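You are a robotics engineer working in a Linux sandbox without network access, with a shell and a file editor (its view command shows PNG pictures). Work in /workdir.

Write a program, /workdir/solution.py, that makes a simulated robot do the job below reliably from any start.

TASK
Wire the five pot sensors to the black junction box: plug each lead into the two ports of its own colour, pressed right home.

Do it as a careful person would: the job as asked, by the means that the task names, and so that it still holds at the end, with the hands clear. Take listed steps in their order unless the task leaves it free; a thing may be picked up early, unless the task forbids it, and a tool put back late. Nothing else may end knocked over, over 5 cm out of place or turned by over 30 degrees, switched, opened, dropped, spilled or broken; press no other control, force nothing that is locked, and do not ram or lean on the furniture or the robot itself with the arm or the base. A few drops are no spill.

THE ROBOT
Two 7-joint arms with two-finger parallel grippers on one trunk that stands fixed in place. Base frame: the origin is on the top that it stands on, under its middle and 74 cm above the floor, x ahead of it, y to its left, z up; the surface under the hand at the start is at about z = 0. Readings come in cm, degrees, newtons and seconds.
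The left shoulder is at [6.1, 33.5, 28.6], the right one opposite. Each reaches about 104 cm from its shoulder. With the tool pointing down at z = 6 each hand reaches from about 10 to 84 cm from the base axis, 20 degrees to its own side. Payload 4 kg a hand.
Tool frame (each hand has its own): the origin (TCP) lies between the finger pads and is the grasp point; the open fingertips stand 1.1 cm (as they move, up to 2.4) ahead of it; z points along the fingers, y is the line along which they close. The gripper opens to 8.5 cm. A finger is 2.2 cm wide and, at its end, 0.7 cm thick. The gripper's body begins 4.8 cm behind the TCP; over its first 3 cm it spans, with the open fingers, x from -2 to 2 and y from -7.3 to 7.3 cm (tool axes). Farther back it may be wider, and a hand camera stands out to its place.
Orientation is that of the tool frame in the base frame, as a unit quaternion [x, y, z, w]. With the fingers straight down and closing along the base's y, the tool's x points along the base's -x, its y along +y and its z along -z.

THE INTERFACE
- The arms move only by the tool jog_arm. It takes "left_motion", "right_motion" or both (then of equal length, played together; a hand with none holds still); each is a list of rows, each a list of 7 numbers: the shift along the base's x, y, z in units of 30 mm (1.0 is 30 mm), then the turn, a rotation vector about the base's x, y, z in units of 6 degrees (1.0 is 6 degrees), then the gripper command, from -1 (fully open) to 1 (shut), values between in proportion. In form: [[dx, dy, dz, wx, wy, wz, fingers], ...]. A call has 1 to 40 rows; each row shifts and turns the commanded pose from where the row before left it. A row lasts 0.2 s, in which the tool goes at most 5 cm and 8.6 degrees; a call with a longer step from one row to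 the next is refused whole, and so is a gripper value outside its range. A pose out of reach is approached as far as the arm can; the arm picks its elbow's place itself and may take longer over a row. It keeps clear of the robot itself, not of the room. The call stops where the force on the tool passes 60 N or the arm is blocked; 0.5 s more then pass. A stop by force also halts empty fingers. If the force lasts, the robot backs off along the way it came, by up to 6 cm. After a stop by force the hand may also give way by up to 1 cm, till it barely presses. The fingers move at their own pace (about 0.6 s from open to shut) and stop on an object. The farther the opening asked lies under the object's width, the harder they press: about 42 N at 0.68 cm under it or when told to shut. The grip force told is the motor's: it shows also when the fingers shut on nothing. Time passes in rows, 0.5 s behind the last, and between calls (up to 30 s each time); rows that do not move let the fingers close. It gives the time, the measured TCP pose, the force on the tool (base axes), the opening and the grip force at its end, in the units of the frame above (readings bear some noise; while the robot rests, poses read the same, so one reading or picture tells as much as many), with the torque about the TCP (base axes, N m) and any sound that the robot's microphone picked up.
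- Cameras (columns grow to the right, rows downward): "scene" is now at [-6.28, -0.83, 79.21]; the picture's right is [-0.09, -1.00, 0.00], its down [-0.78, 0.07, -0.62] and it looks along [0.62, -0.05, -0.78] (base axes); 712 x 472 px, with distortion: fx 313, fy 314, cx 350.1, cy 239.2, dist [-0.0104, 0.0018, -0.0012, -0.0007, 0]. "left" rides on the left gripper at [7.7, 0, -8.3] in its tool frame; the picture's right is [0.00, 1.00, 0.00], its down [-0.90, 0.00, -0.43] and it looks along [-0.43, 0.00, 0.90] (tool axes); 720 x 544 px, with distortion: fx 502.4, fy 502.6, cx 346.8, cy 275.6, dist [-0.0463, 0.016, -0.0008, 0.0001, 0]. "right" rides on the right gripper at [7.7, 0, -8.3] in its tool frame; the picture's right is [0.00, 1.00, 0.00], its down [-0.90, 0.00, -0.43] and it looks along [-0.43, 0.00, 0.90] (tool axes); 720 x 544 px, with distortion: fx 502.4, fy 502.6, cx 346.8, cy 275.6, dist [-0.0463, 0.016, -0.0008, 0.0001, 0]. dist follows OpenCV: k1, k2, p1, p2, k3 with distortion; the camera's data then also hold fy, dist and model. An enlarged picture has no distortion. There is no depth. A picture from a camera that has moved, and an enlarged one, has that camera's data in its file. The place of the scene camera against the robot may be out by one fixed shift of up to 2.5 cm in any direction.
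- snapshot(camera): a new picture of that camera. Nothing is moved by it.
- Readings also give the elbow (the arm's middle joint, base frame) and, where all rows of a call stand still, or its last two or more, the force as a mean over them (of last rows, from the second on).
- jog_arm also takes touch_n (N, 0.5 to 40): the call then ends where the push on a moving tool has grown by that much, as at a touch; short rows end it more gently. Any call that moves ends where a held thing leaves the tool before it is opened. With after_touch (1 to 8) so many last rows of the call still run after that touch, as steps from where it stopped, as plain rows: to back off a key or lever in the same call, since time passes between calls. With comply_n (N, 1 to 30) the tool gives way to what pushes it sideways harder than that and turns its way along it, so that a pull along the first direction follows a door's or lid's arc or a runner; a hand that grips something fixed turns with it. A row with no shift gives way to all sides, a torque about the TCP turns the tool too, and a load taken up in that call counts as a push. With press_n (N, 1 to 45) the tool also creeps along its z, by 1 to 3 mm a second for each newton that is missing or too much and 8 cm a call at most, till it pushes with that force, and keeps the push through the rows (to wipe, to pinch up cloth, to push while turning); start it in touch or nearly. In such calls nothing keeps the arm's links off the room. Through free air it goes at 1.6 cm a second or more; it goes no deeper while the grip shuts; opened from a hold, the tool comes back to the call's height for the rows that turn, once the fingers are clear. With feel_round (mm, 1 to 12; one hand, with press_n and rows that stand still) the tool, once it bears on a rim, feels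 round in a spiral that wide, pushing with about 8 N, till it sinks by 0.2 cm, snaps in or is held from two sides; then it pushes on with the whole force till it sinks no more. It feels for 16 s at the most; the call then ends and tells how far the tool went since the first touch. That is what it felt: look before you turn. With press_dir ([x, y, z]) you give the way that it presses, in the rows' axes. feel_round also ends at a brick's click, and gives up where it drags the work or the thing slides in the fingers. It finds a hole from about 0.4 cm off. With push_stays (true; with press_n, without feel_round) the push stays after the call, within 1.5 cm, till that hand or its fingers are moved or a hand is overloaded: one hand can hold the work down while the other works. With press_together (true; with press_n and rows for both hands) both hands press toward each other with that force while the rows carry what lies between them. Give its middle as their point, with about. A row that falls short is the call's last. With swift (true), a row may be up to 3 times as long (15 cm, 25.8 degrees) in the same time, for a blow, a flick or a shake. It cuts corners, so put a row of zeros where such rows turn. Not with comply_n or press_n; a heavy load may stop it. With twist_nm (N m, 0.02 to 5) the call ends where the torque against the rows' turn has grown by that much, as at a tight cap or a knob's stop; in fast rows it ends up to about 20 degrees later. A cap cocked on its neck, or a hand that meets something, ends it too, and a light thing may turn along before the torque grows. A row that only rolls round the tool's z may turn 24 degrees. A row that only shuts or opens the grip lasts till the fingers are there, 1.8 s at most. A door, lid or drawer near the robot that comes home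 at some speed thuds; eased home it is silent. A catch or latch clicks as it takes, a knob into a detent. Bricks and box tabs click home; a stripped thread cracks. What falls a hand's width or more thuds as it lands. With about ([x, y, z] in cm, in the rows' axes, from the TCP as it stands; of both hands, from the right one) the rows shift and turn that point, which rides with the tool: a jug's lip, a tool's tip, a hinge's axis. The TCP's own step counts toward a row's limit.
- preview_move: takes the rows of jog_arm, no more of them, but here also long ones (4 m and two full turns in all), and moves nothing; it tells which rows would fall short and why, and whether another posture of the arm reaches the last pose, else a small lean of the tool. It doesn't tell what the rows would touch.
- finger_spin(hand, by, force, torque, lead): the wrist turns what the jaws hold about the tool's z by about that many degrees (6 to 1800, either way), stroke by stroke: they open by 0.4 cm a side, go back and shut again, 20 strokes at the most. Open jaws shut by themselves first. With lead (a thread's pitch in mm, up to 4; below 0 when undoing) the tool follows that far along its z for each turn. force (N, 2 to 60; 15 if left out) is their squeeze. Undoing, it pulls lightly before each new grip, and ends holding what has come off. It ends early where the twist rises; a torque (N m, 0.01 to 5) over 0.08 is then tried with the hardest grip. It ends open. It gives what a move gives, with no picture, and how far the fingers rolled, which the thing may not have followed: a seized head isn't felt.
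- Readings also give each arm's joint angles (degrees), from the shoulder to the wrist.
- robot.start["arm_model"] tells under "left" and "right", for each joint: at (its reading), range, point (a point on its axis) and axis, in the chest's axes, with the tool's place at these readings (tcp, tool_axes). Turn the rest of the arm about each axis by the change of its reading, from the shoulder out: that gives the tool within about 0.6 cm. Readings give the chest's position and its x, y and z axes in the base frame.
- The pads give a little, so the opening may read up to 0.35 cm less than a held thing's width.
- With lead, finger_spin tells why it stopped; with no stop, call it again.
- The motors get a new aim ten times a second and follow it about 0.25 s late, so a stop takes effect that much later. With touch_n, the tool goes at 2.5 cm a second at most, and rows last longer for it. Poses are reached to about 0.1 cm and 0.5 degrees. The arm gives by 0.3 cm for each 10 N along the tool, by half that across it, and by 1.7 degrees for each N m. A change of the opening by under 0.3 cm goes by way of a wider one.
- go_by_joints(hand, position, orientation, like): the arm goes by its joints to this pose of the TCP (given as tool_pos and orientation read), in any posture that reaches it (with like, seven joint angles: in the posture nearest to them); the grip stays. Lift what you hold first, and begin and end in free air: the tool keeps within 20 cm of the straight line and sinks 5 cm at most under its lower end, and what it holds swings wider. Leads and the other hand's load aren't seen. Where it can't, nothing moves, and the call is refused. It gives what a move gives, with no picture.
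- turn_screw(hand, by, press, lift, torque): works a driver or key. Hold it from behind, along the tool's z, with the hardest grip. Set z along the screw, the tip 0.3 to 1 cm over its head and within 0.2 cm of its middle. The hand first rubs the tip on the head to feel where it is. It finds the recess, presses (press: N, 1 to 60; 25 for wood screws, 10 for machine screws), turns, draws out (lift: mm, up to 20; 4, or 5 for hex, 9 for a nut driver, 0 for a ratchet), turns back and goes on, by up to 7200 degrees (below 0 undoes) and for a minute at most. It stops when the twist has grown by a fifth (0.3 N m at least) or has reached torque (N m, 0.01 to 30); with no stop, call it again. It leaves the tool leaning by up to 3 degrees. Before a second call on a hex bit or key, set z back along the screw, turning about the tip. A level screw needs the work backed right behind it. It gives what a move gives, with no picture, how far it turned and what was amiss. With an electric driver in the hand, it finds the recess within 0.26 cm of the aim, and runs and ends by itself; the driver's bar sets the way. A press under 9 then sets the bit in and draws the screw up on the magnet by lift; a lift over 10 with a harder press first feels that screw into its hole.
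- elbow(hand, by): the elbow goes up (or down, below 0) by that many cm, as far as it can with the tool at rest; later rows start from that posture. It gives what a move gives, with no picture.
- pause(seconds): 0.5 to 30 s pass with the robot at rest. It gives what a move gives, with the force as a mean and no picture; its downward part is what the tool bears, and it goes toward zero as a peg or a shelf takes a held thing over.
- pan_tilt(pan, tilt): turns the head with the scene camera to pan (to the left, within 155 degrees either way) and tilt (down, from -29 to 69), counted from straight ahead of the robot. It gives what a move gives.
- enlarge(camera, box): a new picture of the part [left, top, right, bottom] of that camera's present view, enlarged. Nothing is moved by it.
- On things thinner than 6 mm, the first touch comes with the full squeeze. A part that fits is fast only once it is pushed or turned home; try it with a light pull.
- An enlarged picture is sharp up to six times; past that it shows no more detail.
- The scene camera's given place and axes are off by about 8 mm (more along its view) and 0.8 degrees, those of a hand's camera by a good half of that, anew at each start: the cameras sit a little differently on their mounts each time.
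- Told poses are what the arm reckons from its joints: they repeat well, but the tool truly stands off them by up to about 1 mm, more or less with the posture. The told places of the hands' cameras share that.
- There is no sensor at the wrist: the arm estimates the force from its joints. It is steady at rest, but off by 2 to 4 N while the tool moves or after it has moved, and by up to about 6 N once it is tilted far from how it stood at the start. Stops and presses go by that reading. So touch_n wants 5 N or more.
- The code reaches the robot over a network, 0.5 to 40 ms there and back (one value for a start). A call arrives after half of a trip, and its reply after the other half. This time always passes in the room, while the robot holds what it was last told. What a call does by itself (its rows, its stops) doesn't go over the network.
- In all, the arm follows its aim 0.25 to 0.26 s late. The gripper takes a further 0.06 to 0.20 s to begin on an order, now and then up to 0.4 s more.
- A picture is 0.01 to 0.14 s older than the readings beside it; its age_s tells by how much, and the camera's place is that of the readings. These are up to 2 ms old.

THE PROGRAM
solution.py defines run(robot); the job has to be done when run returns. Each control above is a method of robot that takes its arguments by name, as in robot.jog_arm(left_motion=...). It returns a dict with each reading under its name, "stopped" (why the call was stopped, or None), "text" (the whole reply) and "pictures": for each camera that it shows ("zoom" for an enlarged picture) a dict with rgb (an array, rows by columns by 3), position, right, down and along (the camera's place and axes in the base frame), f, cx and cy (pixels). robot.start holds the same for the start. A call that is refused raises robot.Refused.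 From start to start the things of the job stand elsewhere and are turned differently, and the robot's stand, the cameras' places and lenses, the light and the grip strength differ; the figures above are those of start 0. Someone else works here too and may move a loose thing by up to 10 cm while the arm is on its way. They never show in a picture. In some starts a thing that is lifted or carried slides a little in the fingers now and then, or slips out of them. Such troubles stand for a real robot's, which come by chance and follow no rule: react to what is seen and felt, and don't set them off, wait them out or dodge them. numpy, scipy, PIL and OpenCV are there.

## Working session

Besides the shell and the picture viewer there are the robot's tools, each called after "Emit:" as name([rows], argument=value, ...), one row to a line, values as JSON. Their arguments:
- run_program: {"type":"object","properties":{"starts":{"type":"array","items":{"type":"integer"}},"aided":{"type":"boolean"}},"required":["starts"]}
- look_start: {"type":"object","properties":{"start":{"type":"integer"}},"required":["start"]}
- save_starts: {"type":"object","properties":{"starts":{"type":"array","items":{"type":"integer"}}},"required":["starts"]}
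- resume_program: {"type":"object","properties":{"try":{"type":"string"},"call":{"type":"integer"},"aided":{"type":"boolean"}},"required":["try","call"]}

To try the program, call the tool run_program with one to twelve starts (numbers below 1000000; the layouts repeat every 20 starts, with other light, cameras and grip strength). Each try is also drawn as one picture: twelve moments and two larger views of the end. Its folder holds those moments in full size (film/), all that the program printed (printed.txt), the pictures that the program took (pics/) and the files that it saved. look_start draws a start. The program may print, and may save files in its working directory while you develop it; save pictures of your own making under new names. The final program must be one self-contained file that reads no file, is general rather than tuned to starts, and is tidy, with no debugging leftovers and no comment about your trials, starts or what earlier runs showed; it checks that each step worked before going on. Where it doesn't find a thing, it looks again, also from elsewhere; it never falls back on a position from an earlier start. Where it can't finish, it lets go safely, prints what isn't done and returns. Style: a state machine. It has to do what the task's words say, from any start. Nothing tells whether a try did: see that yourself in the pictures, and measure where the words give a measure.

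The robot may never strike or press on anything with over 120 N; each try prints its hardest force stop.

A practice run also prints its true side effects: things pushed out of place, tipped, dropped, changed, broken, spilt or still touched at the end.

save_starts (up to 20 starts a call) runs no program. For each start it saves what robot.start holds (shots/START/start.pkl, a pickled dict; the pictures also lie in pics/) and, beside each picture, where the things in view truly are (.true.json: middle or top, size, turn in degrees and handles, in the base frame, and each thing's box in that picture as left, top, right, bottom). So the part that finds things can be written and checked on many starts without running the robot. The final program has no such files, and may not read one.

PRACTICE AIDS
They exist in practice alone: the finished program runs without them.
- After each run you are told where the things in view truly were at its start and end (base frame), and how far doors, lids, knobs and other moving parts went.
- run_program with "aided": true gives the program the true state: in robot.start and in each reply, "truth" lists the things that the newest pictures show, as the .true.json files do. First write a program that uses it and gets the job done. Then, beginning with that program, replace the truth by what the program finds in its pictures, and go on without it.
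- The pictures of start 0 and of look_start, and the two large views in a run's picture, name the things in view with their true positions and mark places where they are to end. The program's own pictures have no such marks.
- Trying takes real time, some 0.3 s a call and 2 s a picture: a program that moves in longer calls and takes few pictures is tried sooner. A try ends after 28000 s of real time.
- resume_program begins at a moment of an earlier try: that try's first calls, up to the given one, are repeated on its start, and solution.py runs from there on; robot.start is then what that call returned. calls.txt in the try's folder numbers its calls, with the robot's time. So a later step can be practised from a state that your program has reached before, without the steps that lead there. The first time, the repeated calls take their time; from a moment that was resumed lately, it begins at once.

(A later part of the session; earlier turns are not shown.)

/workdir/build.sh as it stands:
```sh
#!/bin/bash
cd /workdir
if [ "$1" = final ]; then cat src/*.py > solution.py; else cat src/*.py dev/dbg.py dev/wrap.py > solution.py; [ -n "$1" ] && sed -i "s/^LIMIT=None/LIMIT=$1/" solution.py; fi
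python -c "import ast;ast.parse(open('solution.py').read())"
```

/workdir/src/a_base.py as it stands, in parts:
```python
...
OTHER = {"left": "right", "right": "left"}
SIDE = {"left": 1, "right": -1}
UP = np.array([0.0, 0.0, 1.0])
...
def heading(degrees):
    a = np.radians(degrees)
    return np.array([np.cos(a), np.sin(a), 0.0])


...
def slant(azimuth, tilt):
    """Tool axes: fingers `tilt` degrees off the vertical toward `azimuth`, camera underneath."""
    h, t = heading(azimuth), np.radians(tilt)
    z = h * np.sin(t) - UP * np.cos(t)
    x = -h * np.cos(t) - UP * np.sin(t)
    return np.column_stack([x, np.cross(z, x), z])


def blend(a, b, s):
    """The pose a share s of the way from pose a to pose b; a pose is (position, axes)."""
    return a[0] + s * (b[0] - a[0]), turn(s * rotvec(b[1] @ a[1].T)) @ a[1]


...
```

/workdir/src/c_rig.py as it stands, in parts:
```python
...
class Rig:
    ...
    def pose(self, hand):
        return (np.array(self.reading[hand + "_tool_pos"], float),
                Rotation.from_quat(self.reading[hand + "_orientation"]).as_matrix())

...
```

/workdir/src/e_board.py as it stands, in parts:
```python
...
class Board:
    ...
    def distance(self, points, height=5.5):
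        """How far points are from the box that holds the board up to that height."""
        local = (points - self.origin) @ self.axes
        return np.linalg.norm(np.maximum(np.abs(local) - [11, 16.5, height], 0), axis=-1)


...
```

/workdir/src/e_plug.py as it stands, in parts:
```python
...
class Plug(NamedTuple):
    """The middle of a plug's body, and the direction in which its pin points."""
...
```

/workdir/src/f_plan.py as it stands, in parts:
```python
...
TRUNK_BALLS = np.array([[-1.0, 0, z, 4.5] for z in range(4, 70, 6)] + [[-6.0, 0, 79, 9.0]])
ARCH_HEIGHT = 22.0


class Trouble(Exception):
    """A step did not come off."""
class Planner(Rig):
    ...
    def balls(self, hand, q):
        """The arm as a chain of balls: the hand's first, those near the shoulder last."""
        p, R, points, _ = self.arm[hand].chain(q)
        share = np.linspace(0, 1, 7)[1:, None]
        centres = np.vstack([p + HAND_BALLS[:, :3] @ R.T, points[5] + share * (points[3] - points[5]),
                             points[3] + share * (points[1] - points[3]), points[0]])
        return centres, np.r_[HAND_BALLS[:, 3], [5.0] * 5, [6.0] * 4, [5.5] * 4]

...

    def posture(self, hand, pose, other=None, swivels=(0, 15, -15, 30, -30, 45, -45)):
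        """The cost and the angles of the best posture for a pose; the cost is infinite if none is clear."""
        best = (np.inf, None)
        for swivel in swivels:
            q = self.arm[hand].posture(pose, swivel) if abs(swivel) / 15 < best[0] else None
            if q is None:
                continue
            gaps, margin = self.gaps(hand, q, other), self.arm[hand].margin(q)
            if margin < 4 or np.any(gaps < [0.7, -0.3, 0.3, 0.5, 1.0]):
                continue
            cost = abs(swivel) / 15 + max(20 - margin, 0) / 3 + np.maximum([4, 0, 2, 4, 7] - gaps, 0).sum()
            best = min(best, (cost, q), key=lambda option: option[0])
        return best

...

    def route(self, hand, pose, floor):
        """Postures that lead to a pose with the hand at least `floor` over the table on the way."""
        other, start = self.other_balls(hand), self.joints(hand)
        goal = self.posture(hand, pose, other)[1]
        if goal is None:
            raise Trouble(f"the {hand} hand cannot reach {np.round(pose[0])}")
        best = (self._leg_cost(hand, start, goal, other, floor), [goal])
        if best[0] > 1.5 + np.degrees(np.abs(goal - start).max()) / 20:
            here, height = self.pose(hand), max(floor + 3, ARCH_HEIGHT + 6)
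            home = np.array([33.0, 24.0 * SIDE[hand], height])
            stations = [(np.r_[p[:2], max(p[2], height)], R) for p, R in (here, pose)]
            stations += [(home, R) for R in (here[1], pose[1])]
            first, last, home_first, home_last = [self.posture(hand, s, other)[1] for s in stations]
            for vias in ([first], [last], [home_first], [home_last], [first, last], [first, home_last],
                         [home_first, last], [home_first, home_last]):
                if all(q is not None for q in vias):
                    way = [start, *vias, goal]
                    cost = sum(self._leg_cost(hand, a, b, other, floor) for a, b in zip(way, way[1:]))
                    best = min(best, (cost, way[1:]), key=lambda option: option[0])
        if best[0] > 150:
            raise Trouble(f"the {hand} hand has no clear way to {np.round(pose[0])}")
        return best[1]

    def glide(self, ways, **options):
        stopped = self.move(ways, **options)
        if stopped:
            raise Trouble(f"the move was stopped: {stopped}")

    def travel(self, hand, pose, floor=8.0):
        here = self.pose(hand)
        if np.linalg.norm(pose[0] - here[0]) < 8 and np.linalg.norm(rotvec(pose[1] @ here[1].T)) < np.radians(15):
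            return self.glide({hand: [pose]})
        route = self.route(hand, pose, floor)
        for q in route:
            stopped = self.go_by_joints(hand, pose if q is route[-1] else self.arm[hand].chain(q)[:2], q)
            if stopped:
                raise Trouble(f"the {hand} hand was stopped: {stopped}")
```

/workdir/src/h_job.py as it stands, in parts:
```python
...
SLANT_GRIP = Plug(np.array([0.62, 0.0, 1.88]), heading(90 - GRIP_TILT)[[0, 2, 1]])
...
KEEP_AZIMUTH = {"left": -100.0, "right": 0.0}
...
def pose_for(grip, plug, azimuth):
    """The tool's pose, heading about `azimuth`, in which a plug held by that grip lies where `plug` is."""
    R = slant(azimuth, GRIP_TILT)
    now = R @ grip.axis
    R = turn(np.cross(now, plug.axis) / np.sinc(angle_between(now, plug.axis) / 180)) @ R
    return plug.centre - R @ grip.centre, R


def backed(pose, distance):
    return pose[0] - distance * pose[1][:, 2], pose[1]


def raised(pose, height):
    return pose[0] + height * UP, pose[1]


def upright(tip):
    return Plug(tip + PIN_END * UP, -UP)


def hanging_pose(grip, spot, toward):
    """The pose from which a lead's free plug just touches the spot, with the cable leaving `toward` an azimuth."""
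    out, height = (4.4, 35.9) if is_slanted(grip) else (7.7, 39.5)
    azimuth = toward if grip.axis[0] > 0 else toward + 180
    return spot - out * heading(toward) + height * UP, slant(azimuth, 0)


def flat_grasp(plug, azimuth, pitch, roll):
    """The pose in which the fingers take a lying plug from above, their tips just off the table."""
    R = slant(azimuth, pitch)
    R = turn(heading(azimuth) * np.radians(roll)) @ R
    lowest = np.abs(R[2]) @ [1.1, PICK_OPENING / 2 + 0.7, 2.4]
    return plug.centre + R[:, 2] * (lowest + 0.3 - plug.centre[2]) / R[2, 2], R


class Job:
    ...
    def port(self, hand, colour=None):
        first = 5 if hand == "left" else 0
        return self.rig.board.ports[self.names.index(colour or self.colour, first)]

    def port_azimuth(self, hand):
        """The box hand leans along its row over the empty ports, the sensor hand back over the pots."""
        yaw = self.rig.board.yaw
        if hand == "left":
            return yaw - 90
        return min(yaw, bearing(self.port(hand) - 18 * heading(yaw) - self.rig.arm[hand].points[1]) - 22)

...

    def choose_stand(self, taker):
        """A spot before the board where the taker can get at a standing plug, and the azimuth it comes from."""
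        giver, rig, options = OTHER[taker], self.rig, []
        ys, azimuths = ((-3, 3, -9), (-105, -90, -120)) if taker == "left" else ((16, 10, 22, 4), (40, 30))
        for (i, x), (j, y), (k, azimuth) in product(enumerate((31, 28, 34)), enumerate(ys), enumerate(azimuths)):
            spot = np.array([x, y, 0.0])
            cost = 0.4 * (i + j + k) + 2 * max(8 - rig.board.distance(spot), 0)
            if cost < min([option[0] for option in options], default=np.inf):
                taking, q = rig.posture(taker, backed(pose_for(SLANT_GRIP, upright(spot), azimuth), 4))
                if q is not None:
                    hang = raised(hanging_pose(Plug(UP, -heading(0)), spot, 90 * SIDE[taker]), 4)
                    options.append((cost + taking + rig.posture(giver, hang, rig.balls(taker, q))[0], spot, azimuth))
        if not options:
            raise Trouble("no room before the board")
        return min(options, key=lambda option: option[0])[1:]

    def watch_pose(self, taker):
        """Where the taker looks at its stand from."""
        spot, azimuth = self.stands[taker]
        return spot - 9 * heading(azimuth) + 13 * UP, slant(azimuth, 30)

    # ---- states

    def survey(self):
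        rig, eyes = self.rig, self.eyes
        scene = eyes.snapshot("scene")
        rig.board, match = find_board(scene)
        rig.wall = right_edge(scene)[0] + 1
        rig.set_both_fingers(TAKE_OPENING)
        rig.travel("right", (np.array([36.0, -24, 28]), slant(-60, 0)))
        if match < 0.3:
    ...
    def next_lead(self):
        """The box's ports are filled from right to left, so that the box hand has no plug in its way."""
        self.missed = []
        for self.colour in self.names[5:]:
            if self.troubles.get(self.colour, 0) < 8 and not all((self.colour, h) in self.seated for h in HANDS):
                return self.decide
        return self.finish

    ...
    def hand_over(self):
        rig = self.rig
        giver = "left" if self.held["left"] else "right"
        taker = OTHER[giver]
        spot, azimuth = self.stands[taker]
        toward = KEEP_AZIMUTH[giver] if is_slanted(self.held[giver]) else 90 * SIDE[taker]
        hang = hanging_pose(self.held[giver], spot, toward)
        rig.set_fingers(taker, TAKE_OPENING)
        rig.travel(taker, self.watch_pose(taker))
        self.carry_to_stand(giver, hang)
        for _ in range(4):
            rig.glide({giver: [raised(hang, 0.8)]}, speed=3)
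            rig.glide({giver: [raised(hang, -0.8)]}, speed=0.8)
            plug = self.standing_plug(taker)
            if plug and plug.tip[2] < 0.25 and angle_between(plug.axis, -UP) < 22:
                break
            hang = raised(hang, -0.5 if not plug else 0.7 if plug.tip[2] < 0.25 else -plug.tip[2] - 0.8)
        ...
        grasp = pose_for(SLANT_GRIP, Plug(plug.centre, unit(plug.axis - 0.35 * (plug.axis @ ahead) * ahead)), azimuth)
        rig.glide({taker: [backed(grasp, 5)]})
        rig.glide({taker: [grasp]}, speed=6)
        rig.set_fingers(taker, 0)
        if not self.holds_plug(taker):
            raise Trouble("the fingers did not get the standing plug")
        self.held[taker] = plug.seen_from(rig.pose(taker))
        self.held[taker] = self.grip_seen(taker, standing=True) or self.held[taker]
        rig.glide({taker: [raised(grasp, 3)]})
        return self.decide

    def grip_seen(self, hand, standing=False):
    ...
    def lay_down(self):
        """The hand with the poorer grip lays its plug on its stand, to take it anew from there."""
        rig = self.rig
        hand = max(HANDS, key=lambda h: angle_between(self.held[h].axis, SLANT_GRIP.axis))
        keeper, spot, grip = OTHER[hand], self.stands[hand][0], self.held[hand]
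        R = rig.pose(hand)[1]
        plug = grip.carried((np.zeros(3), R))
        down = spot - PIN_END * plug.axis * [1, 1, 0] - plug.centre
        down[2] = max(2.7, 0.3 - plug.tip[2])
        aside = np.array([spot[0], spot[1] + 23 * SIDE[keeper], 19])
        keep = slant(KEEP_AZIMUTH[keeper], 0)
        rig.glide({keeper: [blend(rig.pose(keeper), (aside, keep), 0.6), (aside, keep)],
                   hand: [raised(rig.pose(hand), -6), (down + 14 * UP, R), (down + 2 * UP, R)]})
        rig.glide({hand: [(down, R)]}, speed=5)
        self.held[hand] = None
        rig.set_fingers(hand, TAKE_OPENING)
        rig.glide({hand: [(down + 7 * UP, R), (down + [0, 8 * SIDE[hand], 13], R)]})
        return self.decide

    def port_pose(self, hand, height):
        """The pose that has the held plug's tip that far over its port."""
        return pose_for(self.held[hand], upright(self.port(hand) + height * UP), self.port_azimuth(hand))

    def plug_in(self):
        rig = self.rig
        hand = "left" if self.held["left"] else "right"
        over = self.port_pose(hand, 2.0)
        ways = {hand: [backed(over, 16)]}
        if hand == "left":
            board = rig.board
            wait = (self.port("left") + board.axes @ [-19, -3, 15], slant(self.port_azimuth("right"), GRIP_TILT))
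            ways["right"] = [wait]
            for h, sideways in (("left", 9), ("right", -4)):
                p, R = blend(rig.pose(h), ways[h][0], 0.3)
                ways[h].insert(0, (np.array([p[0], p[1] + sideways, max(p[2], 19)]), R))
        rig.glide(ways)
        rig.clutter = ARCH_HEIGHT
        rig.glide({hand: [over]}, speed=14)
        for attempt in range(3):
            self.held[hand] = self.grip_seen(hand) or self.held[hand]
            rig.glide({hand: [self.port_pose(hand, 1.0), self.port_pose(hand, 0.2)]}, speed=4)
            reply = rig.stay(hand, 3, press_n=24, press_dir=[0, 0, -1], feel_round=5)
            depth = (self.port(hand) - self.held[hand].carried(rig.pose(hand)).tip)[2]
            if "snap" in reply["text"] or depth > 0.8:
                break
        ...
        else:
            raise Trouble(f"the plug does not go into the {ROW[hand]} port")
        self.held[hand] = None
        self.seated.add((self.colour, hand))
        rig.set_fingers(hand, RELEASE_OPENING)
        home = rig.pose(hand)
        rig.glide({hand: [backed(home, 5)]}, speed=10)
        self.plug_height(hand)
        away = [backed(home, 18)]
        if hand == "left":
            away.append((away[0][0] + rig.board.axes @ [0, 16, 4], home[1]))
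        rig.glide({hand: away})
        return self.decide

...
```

```bash
cd /workdir/dev && python t6.py 0 | sed -n '/red hand_over/,/white pick_up/p' | grep -v 'jog left\|joints left' | cut -c1-120
```

```text
== red hand_over
  jog right [42.  3. 23.] [ 53.  20. -12. 109.  52.  44.  85.] elbow [ 15. -22.  68.]
  joints right [24. 10. 13.] [ 81.  25.   3. 124.  68.  18.  77.] 28 deg elbow [  9. -16.  67.]
  jog right [31.  8. 11.] [ 73.  29.   5. 130. 125.  17.  29.] elbow [ 13. -14.  65.]
  jog right [28. 14.  8.] [ 83.  36.   9. 122. 114.  16.  32.] elbow [10. -9. 63.]
  jog right [31. 16.  4.] [ 76.  43.   3. 118. 123.  20.  26.] elbow [14. -5. 59.]
  jog right [31. 16.  4.] [ 76.  43.   3. 118. 123.  20.  26.] elbow [14. -5. 59.]
  jog right [31. 16.  7.] [ 81.  39.  10. 118. 116.  14.  33.] elbow [11. -7. 61.]
== red lay_down
  jog right [ 31. -26.  19.] [ 93.  20.  98. 130. 155. -56.  20.] elbow [  6. -18.  68.]
== red hand_over
  jog right [27. -3. 37.] [ 117.   33.  105.   88.  148. -100.  -15.] elbow [ -3. -11.  63.]
  jog right [27. -3. 37.] [117.  33. 105.  90. 147. -99. -14.] elbow [ -3. -11.  63.]
  jog right [27. -3. 35.] [117.  34. 104.  92. 147. -96. -14.] elbow [ -4. -11.  63.]
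== red plug_in
  jog right [43. -5. 19.] [109.  43.  86. 124. 120. -29.  16.] elbow [-2. -5. 59.]
== red plug_in
  jog right [ 44. -10.  23.] [111.  36.  96. 126. 128. -31.  19.] elbow [-2. -9. 62.]
  jog right [53. -9. 10.] [ 72.  42.  50. 122.  73. -13.  71.] elbow [16. -6. 60.]
  jog right [53. -9.  8.] [ 73.  46.  53. 123.  66. -17.  75.] elbow [16. -4. 57.]
  jog right [53. -9.  8.] [ 73.  46.  53. 123.  66. -17.  75.] elbow [16. -4. 57.]
  jog right [53. -9.  8.] [ 73.  46.  53. 123.  66. -17.  75.] elbow [16. -4. 57.]
  jog right [50. -9. 13.] [ 73.  34.  47. 125.  77.  -6.  68.] elbow [ 14. -10.  63.]
  jog right [ 43. -10.  23.] [ 53.   8.   6. 126.  51.  29.  95.] elbow [ 10. -29.  70.]
== white pick_up
0 t=404 [([31.0, -3.0], -105), ([31.0, 16.0], 40)] {'red lay_down right trunk': -2.1, 'red hand_over right trunk': -0.2,
```

```bash
cd /workdir && python - <<'E'
s=open('src/f_plan.py').read()
s=s.replace('''            cost = abs(swivel) / 15 + max(20 - margin, 0) / 3 + np.maximum([4, 0, 2, 4, 7] - gaps, 0).sum()
''','''            straight_wrist = max(32 - abs(np.degrees(q[5])), 0)
            cost = (abs(swivel) / 15 + max(20 - margin, 0) / 3 + straight_wrist / 3
                    + np.maximum([4, 0, 2, 4, 7] - gaps, 0).sum())
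''')
open('src/f_plan.py','w').write(s)
s=open('src/h_job.py').read()
s=s.replace('''            return yaw - 90
''','''            return max(yaw - 90, -98)
''')
s=s.replace('''        rig.glide({taker: [raised(grasp, 3)]})
        return self.decide
''','''        aside = np.array([spot[0], spot[1] + 13 * SIDE[taker], 17])
        rig.glide({taker: [raised(backed(grasp, 5), 2)]})
        rig.travel(taker, (aside, slant(KEEP_AZIMUTH[taker], 0)))
        return self.decide
''')
s=s.replace('''        aside = np.array([spot[0], spot[1] + 23 * SIDE[keeper], 19])
        keep = slant(KEEP_AZIMUTH[keeper], 0)
        rig.glide({keeper: [blend(rig.pose(keeper), (aside, keep), 0.6), (aside, keep)],
''','''        aside = np.array([spot[0], spot[1] + 23 * SIDE[keeper], 19]), slant(KEEP_AZIMUTH[keeper], 0)
        rig.glide({keeper: [blend(rig.pose(keeper), aside, 0.5), aside],
''')
a=s.index('        over = self.port_pose(hand, 2.0)'); b=s.index('        rig.clutter = ARCH_HEIGHT')
s=s[:a]+'''        over = self.port_pose(hand, 2.0)
        if hand == "left":
            wait = (self.port("left") + rig.board.axes @ [-23, -5, 15], slant(KEEP_AZIMUTH["right"], 0))
            ways = {"left": [backed(over, 16)], "right": [wait]}
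            for h, sideways in (("left", 9), ("right", -4)):
                p, R = blend(rig.pose(h), ways[h][0], 0.3)
                ways[h].insert(0, (np.array([p[0], p[1] + sideways, max(p[2], 19)]), R))
            rig.glide(ways)
        else:
            rig.travel(hand, backed(over, 13))
'''+s[b:]
a=s.index('        away = [backed(home, 18)]'); b=s.index('        return self.decide',a)
s=s[:a]+'''        rig.glide({hand: [backed(home, 24 if hand == "left" else 14)]})
'''+s[b:]
open('src/h_job.py','w').write(s)
E
cd dev; python t6.py | cut -c1-330
```

```text
0 t=466 [([31.0, -3.0], -105), ([31.0, 16.0], 40)] {}
1 t=462 [([31.0, -3.0], -105), ([31.0, 16.0], 40)] {}
2 t=464 [([31.0, -3.0], -105), ([31.0, 16.0], 40)] {}
3 t=463 [([31.0, -3.0], -105), ([31.0, 16.0], 40)] {}
4 TROUBLE white plug_in the right hand cannot reach [42. 26. 21.]
4 t=270 [([31.0, -3.0], -105), ([31.0, 16.0], 40)] {}
5 TROUBLE green hand_over the right hand cannot reach [21. 10. 13.]
5 t=53 [([31.0, -3.0], -105), ([28.0, 16.0], 40)] {}
6 t=468 [([31.0, -3.0], -105), ([31.0, 16.0], 40)] {}
7 t=457 [([31.0, -3.0], -105), ([31.0, 16.0], 40)] {}
8 TROUBLE green hand_over the right hand cannot reach [21. 10. 13.]
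8 t=49 [([31.0, -3.0], -105), ([28.0, 16.0], 40)] {}
9 TROUBLE white plug_in the right hand cannot reach [44. 18. 21.]
9 t=261 [([28.0, 3.0], -120), ([31.0, 16.0], 40)] {}
10 t=459 [([31.0, -3.0], -105), ([31.0, 16.0], 40)] {}
11 t=459 [([31.0, 3.0], -120), ([31.0, 16.0], 40)] {'green pick_up right joint': 5.6, 'green hand_over right joint': 5.6}
12 t=464 [([31.0, -3.0], -105), ([31.0, 16.0], 40)] {}
13 t=459 [([31.0, -3.0], -105), ([31.0, 16.0], 40)] {}
14 TROUBLE green hand_over the right hand cannot reach [21. 10. 13.]
14 t=55 [([31.0, -3.0], -105), ([28.0, 16.0], 40)] {}
15 t=468 [([31.0, -3.0], -105), ([31.0, 16.0], 40)] {}
16 t=466 [([31.0, -3.0], -105), ([31.0, 16.0], 40)] {'blue pick_up right wall': 1.5}
17 t=465 [([31.0, -3.0], -105), ([31.0, 16.0], 40)] {}
18 TROUBLE green hand_over the right hand cannot reach [21. 10. 13.]
18 t=54 [([31.0, -3.0], -105), ([28.0, 16.0], 40)] {}
19 t=461 [([31.0, -3.0], -105), ([31.0, 16.0], 40)] {}
```

```bash
cd /workdir && python - <<'E'
s=open('src/f_plan.py').read()
s=s.replace('''    def posture(self, hand, pose, other=None, swivels=(0, 15, -15, 30, -30, 45, -45)):''','''    def posture(self, hand, pose, other=None, swivels=SWIVELS):''')
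s=s.replace("ARCH_HEIGHT = 22.0\n","SWIVELS = (0, 15, -15, 30, -30, 45, -45)\nARCH_HEIGHT = 22.0\n")
s=s.replace('''    def route(self, hand, pose, floor):''','''    def route(self, hand, pose, floor, swivels):''').replace('''goal = self.posture(hand, pose, other)[1]''','''goal = self.posture(hand, pose, other, swivels)[1]''')
s=s.replace('''    def travel(self, hand, pose, floor=8.0):''','''    def travel(self, hand, pose, floor=8.0, swivels=SWIVELS):''').replace("route = self.route(hand, pose, floor)","route = self.route(hand, pose, floor, swivels)")
open('src/f_plan.py','w').write(s)
s=open('src/h_job.py').read()
s=s.replace('''        rig.glide({hand: [backed(home, 24 if hand == "left" else 14)]})
''','''        rig.glide({hand: [backed(home, 18 if hand == "left" else 14)]})
        if hand == "left":
            self.park(hand)
''')
s=s.replace('''    # ---- states
''','''    def park(self, hand):
        """Take an empty hand out of the other arm's way."""
        place = [40.0, 48, 30] if hand == "left" else [36.0, -24, 30]
        self.rig.travel(hand, (np.array(place), slant(KEEP_AZIMUTH[hand], 0)), swivels=(20,) if hand == "left" else SWIVELS)

    # ---- states
''')
a=s.index('    def choose_stand('); b=s.index('    def park(')
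s=s[:a]+'''    def choose_stand(self, taker):
        """A spot before the board where the taker can get at a standing plug, and the azimuth it comes from."""
        giver, rig, options = OTHER[taker], self.rig, []
        ys, azimuths = ((-3, 3, -9), (-105, -120)) if taker == "left" else ((16, 10, 22, 4), (40, 50, 30))
        for (i, x), (j, y), (k, azimuth) in product(enumerate((31, 34, 28)), enumerate(ys), enumerate(azimuths)):
            spot = np.array([x, y, 0.0])
            cost = 0.4 * (i + j + k) + 2 * max(8 - rig.board.distance(spot), 0)
            if cost < min([option[0] for option in options], default=np.inf):
                cost += rig.posture(taker, watch_pose(spot, azimuth))[0] / 2
                taking, q = rig.posture(taker, pose_for(SLANT_GRIP, upright(spot), azimuth))
                if q is not None and cost < np.inf:
                    hang = raised(hanging_pose(Plug(UP, -heading(0)), spot, 90 * SIDE[taker]), 4)
                    options.append((cost + taking + rig.posture(giver, hang, rig.balls(taker, q))[0], spot, azimuth))
        if not options:
            raise Trouble("no room before the board")
        return min(options, key=lambda option: option[0])[1:]

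'''+s[b:]
s=s.replace('''def flat_grasp(''','''def watch_pose(spot, azimuth):
    """The pose from which a hand looks at the spot where it is to take a standing plug."""
    return spot - 9 * heading(azimuth) + 13 * UP, slant(azimuth, 30)


def flat_grasp(''')
s=s.replace("self.watch_pose(taker)","watch_pose(spot, azimuth)")
open('src/h_job.py','w').write(s)
E
cd dev; python t6.py | cut -c1-330
```

```text
0 t=488 [([31.0, -3.0], -105), ([31.0, 16.0], 40)] {}
1 t=486 [([31.0, -3.0], -105), ([31.0, 16.0], 40)] {}
2 t=488 [([31.0, -3.0], -105), ([31.0, 16.0], 40)] {}
3 t=483 [([31.0, -3.0], -105), ([31.0, 16.0], 40)] {}
4 t=483 [([31.0, -3.0], -105), ([31.0, 16.0], 40)] {}
5 t=487 [([31.0, -3.0], -105), ([31.0, 16.0], 40)] {}
6 t=490 [([31.0, -3.0], -105), ([31.0, 16.0], 40)] {}
7 t=481 [([31.0, -3.0], -105), ([31.0, 16.0], 40)] {}
8 t=487 [([31.0, -3.0], -105), ([28.0, 16.0], 50)] {}
9 t=479 [([31.0, 3.0], -120), ([31.0, 16.0], 40)] {}
10 t=482 [([31.0, -3.0], -105), ([31.0, 16.0], 40)] {}
11 t=482 [([31.0, 3.0], -120), ([31.0, 16.0], 40)] {'green pick_up right joint': 5.6, 'green hand_over right joint': 5.6}
12 t=488 [([31.0, -3.0], -105), ([31.0, 16.0], 40)] {}
13 t=480 [([31.0, -3.0], -105), ([31.0, 16.0], 40)] {}
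14 t=501 [([31.0, -3.0], -105), ([28.0, 16.0], 50)] {}
15 t=489 [([31.0, -3.0], -105), ([31.0, 16.0], 40)] {}
16 t=491 [([31.0, -3.0], -105), ([31.0, 16.0], 40)] {'blue pick_up right wall': 1.5}
17 t=489 [([31.0, -3.0], -105), ([31.0, 16.0], 40)] {}
18 t=489 [([31.0, -3.0], -105), ([31.0, 16.0], 40)] {}
19 t=487 [([31.0, -3.0], -105), ([31.0, 16.0], 40)] {}
```

```bash
cd /workdir && ./build.sh 1
```

```text
(no output)
```

Emit:
run_program(starts=[81,84,85,89,97,96], aided=true)

```text
start 81: the program ran to its end; ended at 101 s after 50 calls; force stops 0; side effects: white lead sensor is still touched; picture: runs/013_start81/film.png
truly, at the start (base frame, cm): red lead middle [65.8, 36.0, 0.3]; red plug middle [57.8, 28.3, 0.7], turned 126.0 degrees; red plug middle [55.6, 31.6, 0.7], turned 126.0 degrees; yellow lead middle [69.3, -32.6, 0.2]; yellow plug middle [61.0, -40.0, 0.7], turned 118.0 degrees; yellow plug middle [58.9, -36.6, 0.7], turned 120.0 degrees; green lead middle [35.6, -60.2, 0.3]; green plug middle [36.7, -49.2, 0.7], turned -15.0 degrees; green plug middle [40.5, -50.3, 0.7], turned -15.0 degrees; blue lead middle [56.5, -51.9, 0.3]; blue plug middle [48.2, -59.2, 0.7], turned 123.0 degrees; blue plug middle [46.2, -55.8, 0.7], turned 123.0 degrees; white lead middle [47.9, 39.8, 0.3]; white plug middle [38.1, 34.8, 0.7], turned 108.0 degrees; white plug middle [36.9, 38.6, 0.7], turned 108.0 degrees; sensor bar middle [50.5, -4.9, 2.7], turned 72.0 degrees
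truly, at the end (base frame, cm): red lead middle [65.8, 36.0, 0.3]; red plug middle [57.8, 28.3, 0.7], turned 126.0 degrees; red plug middle [55.6, 31.6, 0.7], turned 126.0 degrees; yellow lead middle [69.3, -32.6, 0.2]; white lead middle [29.4, 16.4, 21.2]; white plug middle [31.0, 23.6, 34.9], turned -90.0 degrees; white plug middle [31.3, 16.8, 2.2], turned 98.0 degrees; sensor bar middle [50.5, -4.9, 2.7], turned 72.0 degrees
white, hand_over: the free plug does not stand still on its pin

start 84: the program ran to its end; ended at 104 s after 58 calls; force stops 0; side effects: white lead box is still touched; picture: runs/013_start84/film.png
truly, at the start (base frame, cm): red lead middle [49.0, 42.4, 0.3]; red plug middle [38.0, 41.3, 0.7], turned 88.0 degrees; red plug middle [38.2, 45.3, 0.7], turned 88.0 degrees; yellow lead middle [66.7, -29.7, 0.3]; yellow plug middle [56.3, -33.7, 0.7], turned 102.0 degrees; yellow plug middle [55.6, -29.8, 0.7], turned 102.0 degrees; green lead middle [39.2, -31.5, 0.3]; green plug middle [39.4, -20.4, 0.7], turned -10.0 degrees; green plug middle [43.3, -21.2, 0.7], turned -10.0 degrees; blue lead middle [70.9, -49.5, 0.3]; blue plug middle [60.0, -48.0, 0.7], turned 74.0 degrees; blue plug middle [61.2, -44.2, 0.7], turned 74.0 degrees; white lead middle [51.9, 62.7, 0.3]; white plug middle [41.9, 57.9, 0.7], turned 107.0 degrees; white plug middle [40.9, 61.8, 0.7], turned 107.0 degrees; sensor bar middle [52.5, 12.8, 2.7], turned 91.0 degrees
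truly, at the end (base frame, cm): red lead middle [49.0, 42.4, 0.3]; red plug middle [38.0, 41.3, 0.7], turned 88.0 degrees; red plug middle [38.2, 45.3, 0.7], turned 88.0 degrees; yellow lead middle [66.7, -29.7, 0.3]; green lead middle [39.2, -31.5, 0.3]; white lead middle [33.1, 16.1, 20.8]; white plug middle [31.1, 17.0, 2.2], turned 83.0 degrees; white plug middle [31.0, 23.5, 35.2], turned 23.0 degrees; sensor bar middle [52.5, 12.8, 2.7], turned 91.0 degrees
white, hand_over: the free plug does not stand still on its pin

start 85: the program ran to its end; ended at 125 s after 62 calls; force stops 0; side effects: blue lead sensor is still touched; blue lead box is still touched; picture: runs/013_start85/film.png
truly, at the start (base frame, cm): red lead middle [73.6, 47.9, 0.2]; red plug middle [63.2, 44.0, 0.7], turned 99.0 degrees; red plug middle [62.5, 47.9, 0.7], turned 100.0 degrees; yellow lead middle [64.5, -25.6, 0.3]; yellow plug middle [56.7, -33.4, 0.7], turned 127.0 degrees; yellow plug middle [54.4, -30.2, 0.7], turned 127.0 degrees; green lead middle [36.6, -29.1, 0.3]; green plug middle [33.2, -18.5, 0.7], turned 9.0 degrees; green plug middle [37.2, -18.1, 0.7], turned 8.0 degrees; blue lead middle [64.3, -48.0, 0.3]; blue plug middle [53.3, -46.2, 0.7], turned 72.0 degrees; blue plug middle [54.7, -42.5, 0.7], turned 72.0 degrees; white lead middle [55.9, 63.4, 0.3]; white plug middle [44.9, 62.9, 0.7], turned 84.0 degrees; white plug middle [45.4, 66.9, 0.7], turned 83.0 degrees; sensor bar middle [50.2, 10.1, 2.7], turned 99.0 degrees
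truly, at the end (base frame, cm): red lead middle [73.6, 47.9, 0.2]; red plug middle [62.5, 47.9, 0.7], turned 100.0 degrees; yellow plug middle [54.4, -30.2, 0.7], turned 127.0 degrees; green lead middle [36.6, -29.1, 0.3]; green plug middle [33.2, -18.5, 0.7], turned 9.0 degrees; blue lead middle [25.6, 15.2, 24.6]; blue plug middle [27.1, 12.3, 7.6], turned 52.0 degrees; white lead middle [55.9, 63.4, 0.3]; white plug middle [44.9, 62.9, 0.7], turned 84.0 degrees; white plug middle [45.4, 66.9, 0.7], turned 83.0 degrees; sensor bar middle [50.2, 10.1, 2.7], turned 99.0 degrees
blue, hand_over: it found no way there; nothing moved

start 89: the program ran to its end; ended at 131 s after 75 calls; force stops 0; side effects: yellow lead box is still touched; picture: runs/013_start89/film.png
truly, at the start (base frame, cm): red lead middle [66.9, 48.5, 0.3]; red plug middle [58.7, 41.0, 0.7], turned 124.0 degrees; red plug middle [56.6, 44.4, 0.7], turned 125.0 degrees; yellow lead middle [55.9, -33.3, 0.3]; yellow plug middle [46.1, -38.4, 0.7], turned 108.0 degrees; yellow plug middle [44.9, -34.5, 0.7], turned 109.0 degrees; green lead middle [37.6, -47.6, 0.3]; green plug middle [35.2, -36.7, 0.7], turned 4.0 degrees; green plug middle [39.2, -36.6, 0.7], turned 3.0 degrees; blue lead middle [62.0, -46.4, 0.3]; blue plug middle [51.8, -50.8, 0.7], turned 105.0 degrees; blue plug middle [50.9, -46.9, 0.7], turned 105.0 degrees; white lead middle [46.2, 45.7, 0.3]; white plug middle [35.4, 43.0, 0.7], turned 95.0 degrees; white plug middle [35.2, 47.0, 0.7], turned 95.0 degrees; sensor bar middle [50.1, 2.5, 2.7], turned 74.0 degrees
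truly, at the end (base frame, cm): red lead middle [66.9, 48.5, 0.3]; red plug middle [58.7, 41.0, 0.7], turned 124.0 degrees; red plug middle [56.6, 44.4, 0.7], turned 125.0 degrees; yellow lead middle [35.0, 14.1, 19.6]; yellow plug middle [32.6, 14.6, 1.9], turned 90.0 degrees; green lead middle [37.6, -47.6, 0.3]; green plug middle [35.2, -36.7, 0.7], turned 4.0 degrees; green plug middle [39.2, -36.6, 0.7], turned 3.0 degrees; blue lead middle [62.0, -46.4, 0.3]; blue plug middle [51.8, -50.8, 0.7], turned 105.0 degrees; blue plug middle [50.9, -46.9, 0.7], turned 105.0 degrees; white lead middle [46.2, 45.7, 0.3]; white plug middle [35.4, 43.0, 0.7], turned 95.0 degrees; white plug middle [35.2, 47.0, 0.7], turned 95.0 degrees; sensor bar middle [50.1, 2.5, 2.7], turned 74.0 degrees
yellow, hand_over: the free plug does not stand still on its pin

start 97: the program ran to its end; ended at 158 s after 83 calls; force stops 0; side effects: none; picture: runs/013_start97/film.png
truly, at the start (base frame, cm): red lead middle [56.7, 34.4, 0.3]; red plug middle [45.7, 33.7, 0.7], turned 85.0 degrees; red plug middle [46.1, 37.6, 0.7], turned 85.0 degrees; yellow lead middle [66.5, -35.4, 0.3]; yellow plug middle [55.9, -38.7, 0.7], turned 99.0 degrees; yellow plug middle [55.5, -34.7, 0.7], turned 99.0 degrees; green lead middle [37.0, -39.4, 0.3]; green plug middle [38.3, -28.4, 0.7], turned -15.0 degrees; green plug middle [42.1, -29.6, 0.7], turned -15.0 degrees; blue lead middle [62.8, -54.1, 0.3]; blue plug middle [51.7, -54.0, 0.7], turned 81.0 degrees; blue plug middle [52.5, -50.1, 0.7], turned 81.0 degrees; white lead middle [53.6, 50.1, 0.3]; white plug middle [43.1, 53.7, 0.7], turned 62.0 degrees; white plug middle [45.1, 57.2, 0.7], turned 62.0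 degrees; sensor bar middle [50.2, 3.4, 2.7], turned 88.0 degrees
truly, at the end (base frame, cm): red lead middle [56.4, -8.8, 5.8]; red plug middle [47.8, -9.4, 5.3], turned 42.0 degrees; red plug middle [56.8, -1.7, 5.5], turned -156.0 degrees; yellow lead middle [66.5, -35.4, 0.3]; yellow plug middle [55.5, -34.7, 0.7], turned 99.0 degrees; green lead middle [37.0, -39.4, 0.3]; green plug middle [38.3, -28.4, 0.7], turned -15.0 degrees; green plug middle [42.1, -29.6, 0.7], turned -15.0 degrees; blue plug middle [51.7, -54.0, 0.7], turned 81.0 degrees; blue plug middle [52.5, -50.1, 0.7], turned 81.0 degrees; white lead middle [53.6, 50.1, 0.3]; white plug middle [43.1, 53.7, 0.7], turned 62.0 degrees; white plug middle [45.1, 57.2, 0.7], turned 62.0 degrees; sensor bar middle [50.1, 3.3, 2.7], turned 88.0 degrees

start 96: the program ran to its end; ended at 170 s after 83 calls; force stops 0; side effects: none; picture: runs/013_start96/film.png
truly, at the start (base frame, cm): red lead middle [67.5, 31.6, 0.3]; red plug middle [60.1, 23.3, 0.7], turned 130.0 degrees; red plug middle [57.7, 26.4, 0.7], turned 130.0 degrees; yellow lead middle [72.4, -45.7, 0.3]; yellow plug middle [62.6, -50.9, 0.7], turned 109.0 degrees; yellow plug middle [61.4, -47.1, 0.7], turned 110.0 degrees; green lead middle [29.9, -50.5, 0.3]; green plug middle [31.1, -39.5, 0.7], turned -15.0 degrees; green plug middle [34.9, -40.7, 0.7], turned -15.0 degrees; blue lead middle [71.2, -59.3, 0.3]; blue plug middle [60.5, -62.2, 0.7], turned 96.0 degrees; blue plug middle [60.2, -58.2, 0.7], turned 97.0 degrees; white lead middle [56.3, 42.9, 0.3]; white plug middle [46.3, 38.3, 0.7], turned 106.0 degrees; white plug middle [45.3, 42.2, 0.7], turned 106.0 degrees; sensor bar middle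 [51.3, -3.7, 2.7], turned 88.0 degrees
truly, at the end (base frame, cm): red lead middle [67.5, 31.6, 0.3]; red plug middle [60.1, 23.3, 0.7], turned 130.0 degrees; red plug middle [57.7, 26.4, 0.7], turned 130.0 degrees; yellow lead middle [72.4, -45.7, 0.3]; yellow plug middle [62.6, -50.9, 0.7], turned 109.0 degrees; yellow plug middle [61.4, -47.1, 0.7], turned 110.0 degrees; green lead middle [52.5, -9.0, 6.0]; green plug middle [57.9, -13.2, 5.2], turned -91.0 degrees; green plug middle [49.5, -3.6, 5.4], turned 3.0 degrees; blue lead middle [71.2, -59.3, 0.3]; blue plug middle [60.5, -62.2, 0.7], turned 96.0 degrees; blue plug middle [60.2, -58.2, 0.7], turned 97.0 degrees; white lead middle [56.3, 42.9, 0.3]; white plug middle [46.3, 38.3, 0.7], turned 106.0 degrees; white plug middle [45.3, 42.2, 0.7], turned 106.0 degrees; sensor bar middle [51.3, -3.7, 2.7], turned 88.0 degrees
```

```bash
cd /workdir; for s in 96 97 85 89; do echo "#### $s"; grep -v '^#\|^   fit' runs/013_start$s/dbg.txt | sed -n '/hand_over/,$p' | sed 's/held=.*//' | cut -c1-190; grep '!!' runs/013_start$s/dbg.txt | grep -v 'snapshot\|enlarge' | cut -c1-330; done
```

```text
#### 96
== green hand_over 
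-- standing_plug('left',) -> Plug([31.1  -3.92  2.42],[ 0.01 -0.18 -0.98]) TRUTH [31.0, -4.1, 2.3]t9 [31.0, -10.6, 36.4]t91
-- grip_seen('left',) -> Plug([ 0.14 -0.    2.29],[0.52 0.   0.86]) TRUTH [31.0, -4.1, 2.3]t9 [31.0, -10.6, 36.4]t91
== green lay_down 
== green hand_over 
-- standing_plug('right',) -> Plug([29.92 15.01  2.39],[ 0.17  0.23 -0.96]) TRUTH [31.9, 20.7, 33.2]t33 [30.1, 15.2, 2.2]t15
-- grip_seen('right',) -> Plug([0.16 0.   2.3 ],[ 0.49 -0.    0.87]) TRUTH [31.9, 20.7, 33.2]t33 [30.1, 15.2, 2.2]t15
== green plug_in 
-- grip_seen('left',) -> Plug([ 0.13 -0.    2.28],[0.52 0.   0.86]) TRUTH [58.1, -13.0, 8.2]t4 [34.6, -17.4, 16.7]t32
-- plug_height('left',) -> [0.07, 0.90, 0.67] TRUTH [58.0, -13.2, 5.2]t2 [34.6, -17.4, 16.7]t32
== green plug_in 
-- grip_seen('right',) -> Plug([0.19 0.   2.34],[ 0.49 -0.    0.87]) TRUTH [57.9, -13.2, 5.2]t2 [49.2, -3.6, 8.4]t3
-- plug_height('right',) -> [0.04, 0.90, 0.43] TRUTH [57.9, -13.2, 5.2]t2 [49.5, -3.6, 5.4]t2
#67 jog_arm 19.1s t=145.1 L[57.97, -12.52, 7.06] F[1.1, -1.0, 0.7] w1.4/44.0 J[28, 56, -2, 72, -41, 44, -89] !! the left tool went since the first touch: [-0.26, -0.32, -0.93] | heard: snap | stopped in row 3 (left hand): it sank and bears again, or is held from two sides; the commanded pose is now the measured one
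#79 jog_arm 10.6s t=166.5 R[48.69, -3.66, 7.35] F[0.5, -1.1, 1.3] w1.4/43.8 J[62, 39, 19, 115, 57, 14, 75] !! the right tool went since the first touch: [-0.02, -0.04, -0.87] | heard: snap | stopped in row 3 (right hand): it sank and bears again, or is held from two sides; the commanded pose is now the measured one
#### 97
== red hand_over 
-- standing_plug('right',) -> Plug([30.31 16.93  2.35],[-0.03  0.19 -0.98]) TRUTH [30.5, 17.0, 2.2]t10 [31.0, 23.7, 36.7]t90
-- grip_seen('right',) -> Plug([0.33 0.   2.18],[ 0.54 -0.    0.84]) TRUTH [30.5, 17.0, 2.3]t9 [31.0, 23.7, 36.7]t90
== red lay_down 
== red hand_over 
-- standing_plug('left',) -> Plug([32.33  0.41  2.3 ],[-0.31 -0.03 -0.95]) TRUTH [26.1, -3.0, 33.1]t34 [32.2, 0.3, 2.2]t18
-- grip_seen('left',) -> Plug([0.19 0.   2.43],[ 0.54 -0.    0.84]) TRUTH [26.1, -3.0, 33.1]t34 [32.3, 0.2, 2.2]t18
== red plug_in 
-- grip_seen('left',) -> Plug([0.22 0.   2.48],[ 0.54 -0.    0.84]) TRUTH [33.4, -5.7, 16.8]t35 [57.1, -1.2, 8.1]t3
-- plug_height('left',) -> [0.11, 0.90, 0.55] TRUTH [33.4, -5.7, 16.8]t35 [57.0, -1.5, 5.1]t0
== red plug_in 
-- grip_seen('right',) -> Plug([0.32 0.   2.17],[ 0.54 -0.    0.84]) TRUTH [47.8, -9.5, 8.4]t3 [56.8, -1.7, 5.5]t4
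-- plug_height('right',) -> [-0.64, 0.85, 0.55] TRUTH [47.8, -9.4, 5.3]t1 [56.8, -1.7, 5.5]t4
#67 jog_arm 20.6s t=133.0 L[57.07, -0.59, 7.2] F[1.0, -0.9, -1.2] w1.48/37.7 J[14, 50, -6, 86, -45, 42, -72] !! the left tool went since the first touch: [-0.09, -0.29, -0.96] | heard: snap | stopped in row 3 (left hand): it sank and bears again, or is held from two sides; the commanded pose is now the measured one
#79 jog_arm 12.0s t=153.9 R[46.98, -9.37, 7.29] F[0.3, -1.0, 0.8] w1.4/37.7 J[56, 36, 13, 128, 111, 19, 23] !! the right tool went since the first touch: [-0.12, 0.01, -0.64] | heard: snap | stopped in row 3 (right hand): it sank and bears again, or is held from two sides; the commanded pose is now the measured one
#### 85
== blue hand_over 
-- standing_plug('left',) -> Plug([31.68 -3.84  2.33],[ 0.06 -0.22 -0.97]) TRUTH [31.5, -4.1, 2.2]t10 [30.9, -10.5, 36.7]t90
-- grip_seen('left',) -> Plug([0.34 0.   2.07],[ 0.52 -0.    0.86]) TRUTH [31.6, -4.1, 2.3]t9 [30.9, -10.5, 36.7]t90
== blue lay_down 
== blue hand_over 
-- standing_plug('right',) -> Plug([29.81 14.73  2.36],[ 0.22  0.29 -0.93]) TRUTH [31.8, 20.8, 33.1]t36 [29.8, 14.9, 2.2]t19
-- grip_seen('right',) -> Plug([-0.06  0.    2.51],[ 0.47 -0.    0.88]) TRUTH [31.8, 20.8, 33.1]t36 [29.8, 14.9, 2.2]t20
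** hand_over raised Refused: it found no way there; nothing moved
== blue recover 
== blue finish 
#### 89
== yellow hand_over 
-- standing_plug('left',) -> Plug([32.49  2.27  2.18],[ 0.09 -0.16 -0.98]) TRUTH [31.0, -4.6, 36.8]t91 [32.5, 2.1, 2.2]t10
-- grip_seen('left',) -> Plug([ 0.49 -0.    1.94],[0.55 0.   0.83]) TRUTH [31.0, -4.5, 36.8]t91 [32.4, 2.1, 2.2]t10
== yellow lay_down 
== yellow hand_over 
-- standing_plug('right',) -> Plug([32.21 14.89  2.64],[-0.01  0.29 -0.96]) TRUTH [32.3, 15.3, 2.2]t16 [31.8, 20.8, 33.1]t33
-- standing_plug('right',) -> Plug([32.28 14.69  2.52],[-0.    0.42 -0.91]) TRUTH [32.4, 15.1, 2.1]t22 [31.8, 20.7, 31.9]t33
-- standing_plug('right',) -> Plug([32.6  14.62  2.28],[-0.05  0.5  -0.86]) TRUTH [32.5, 14.9, 2.0]t29 [31.9, 20.8, 30.6]t33
-- standing_plug('right',) -> Plug([32.36 14.14  2.39],[-0.1   0.59 -0.8 ]) TRUTH [32.6, 14.6, 1.9]t36 [31.8, 20.8, 29.5]t33
** hand_over raised Trouble: the free plug does not stand still on its pin
== yellow recover 
== yellow finish 
```

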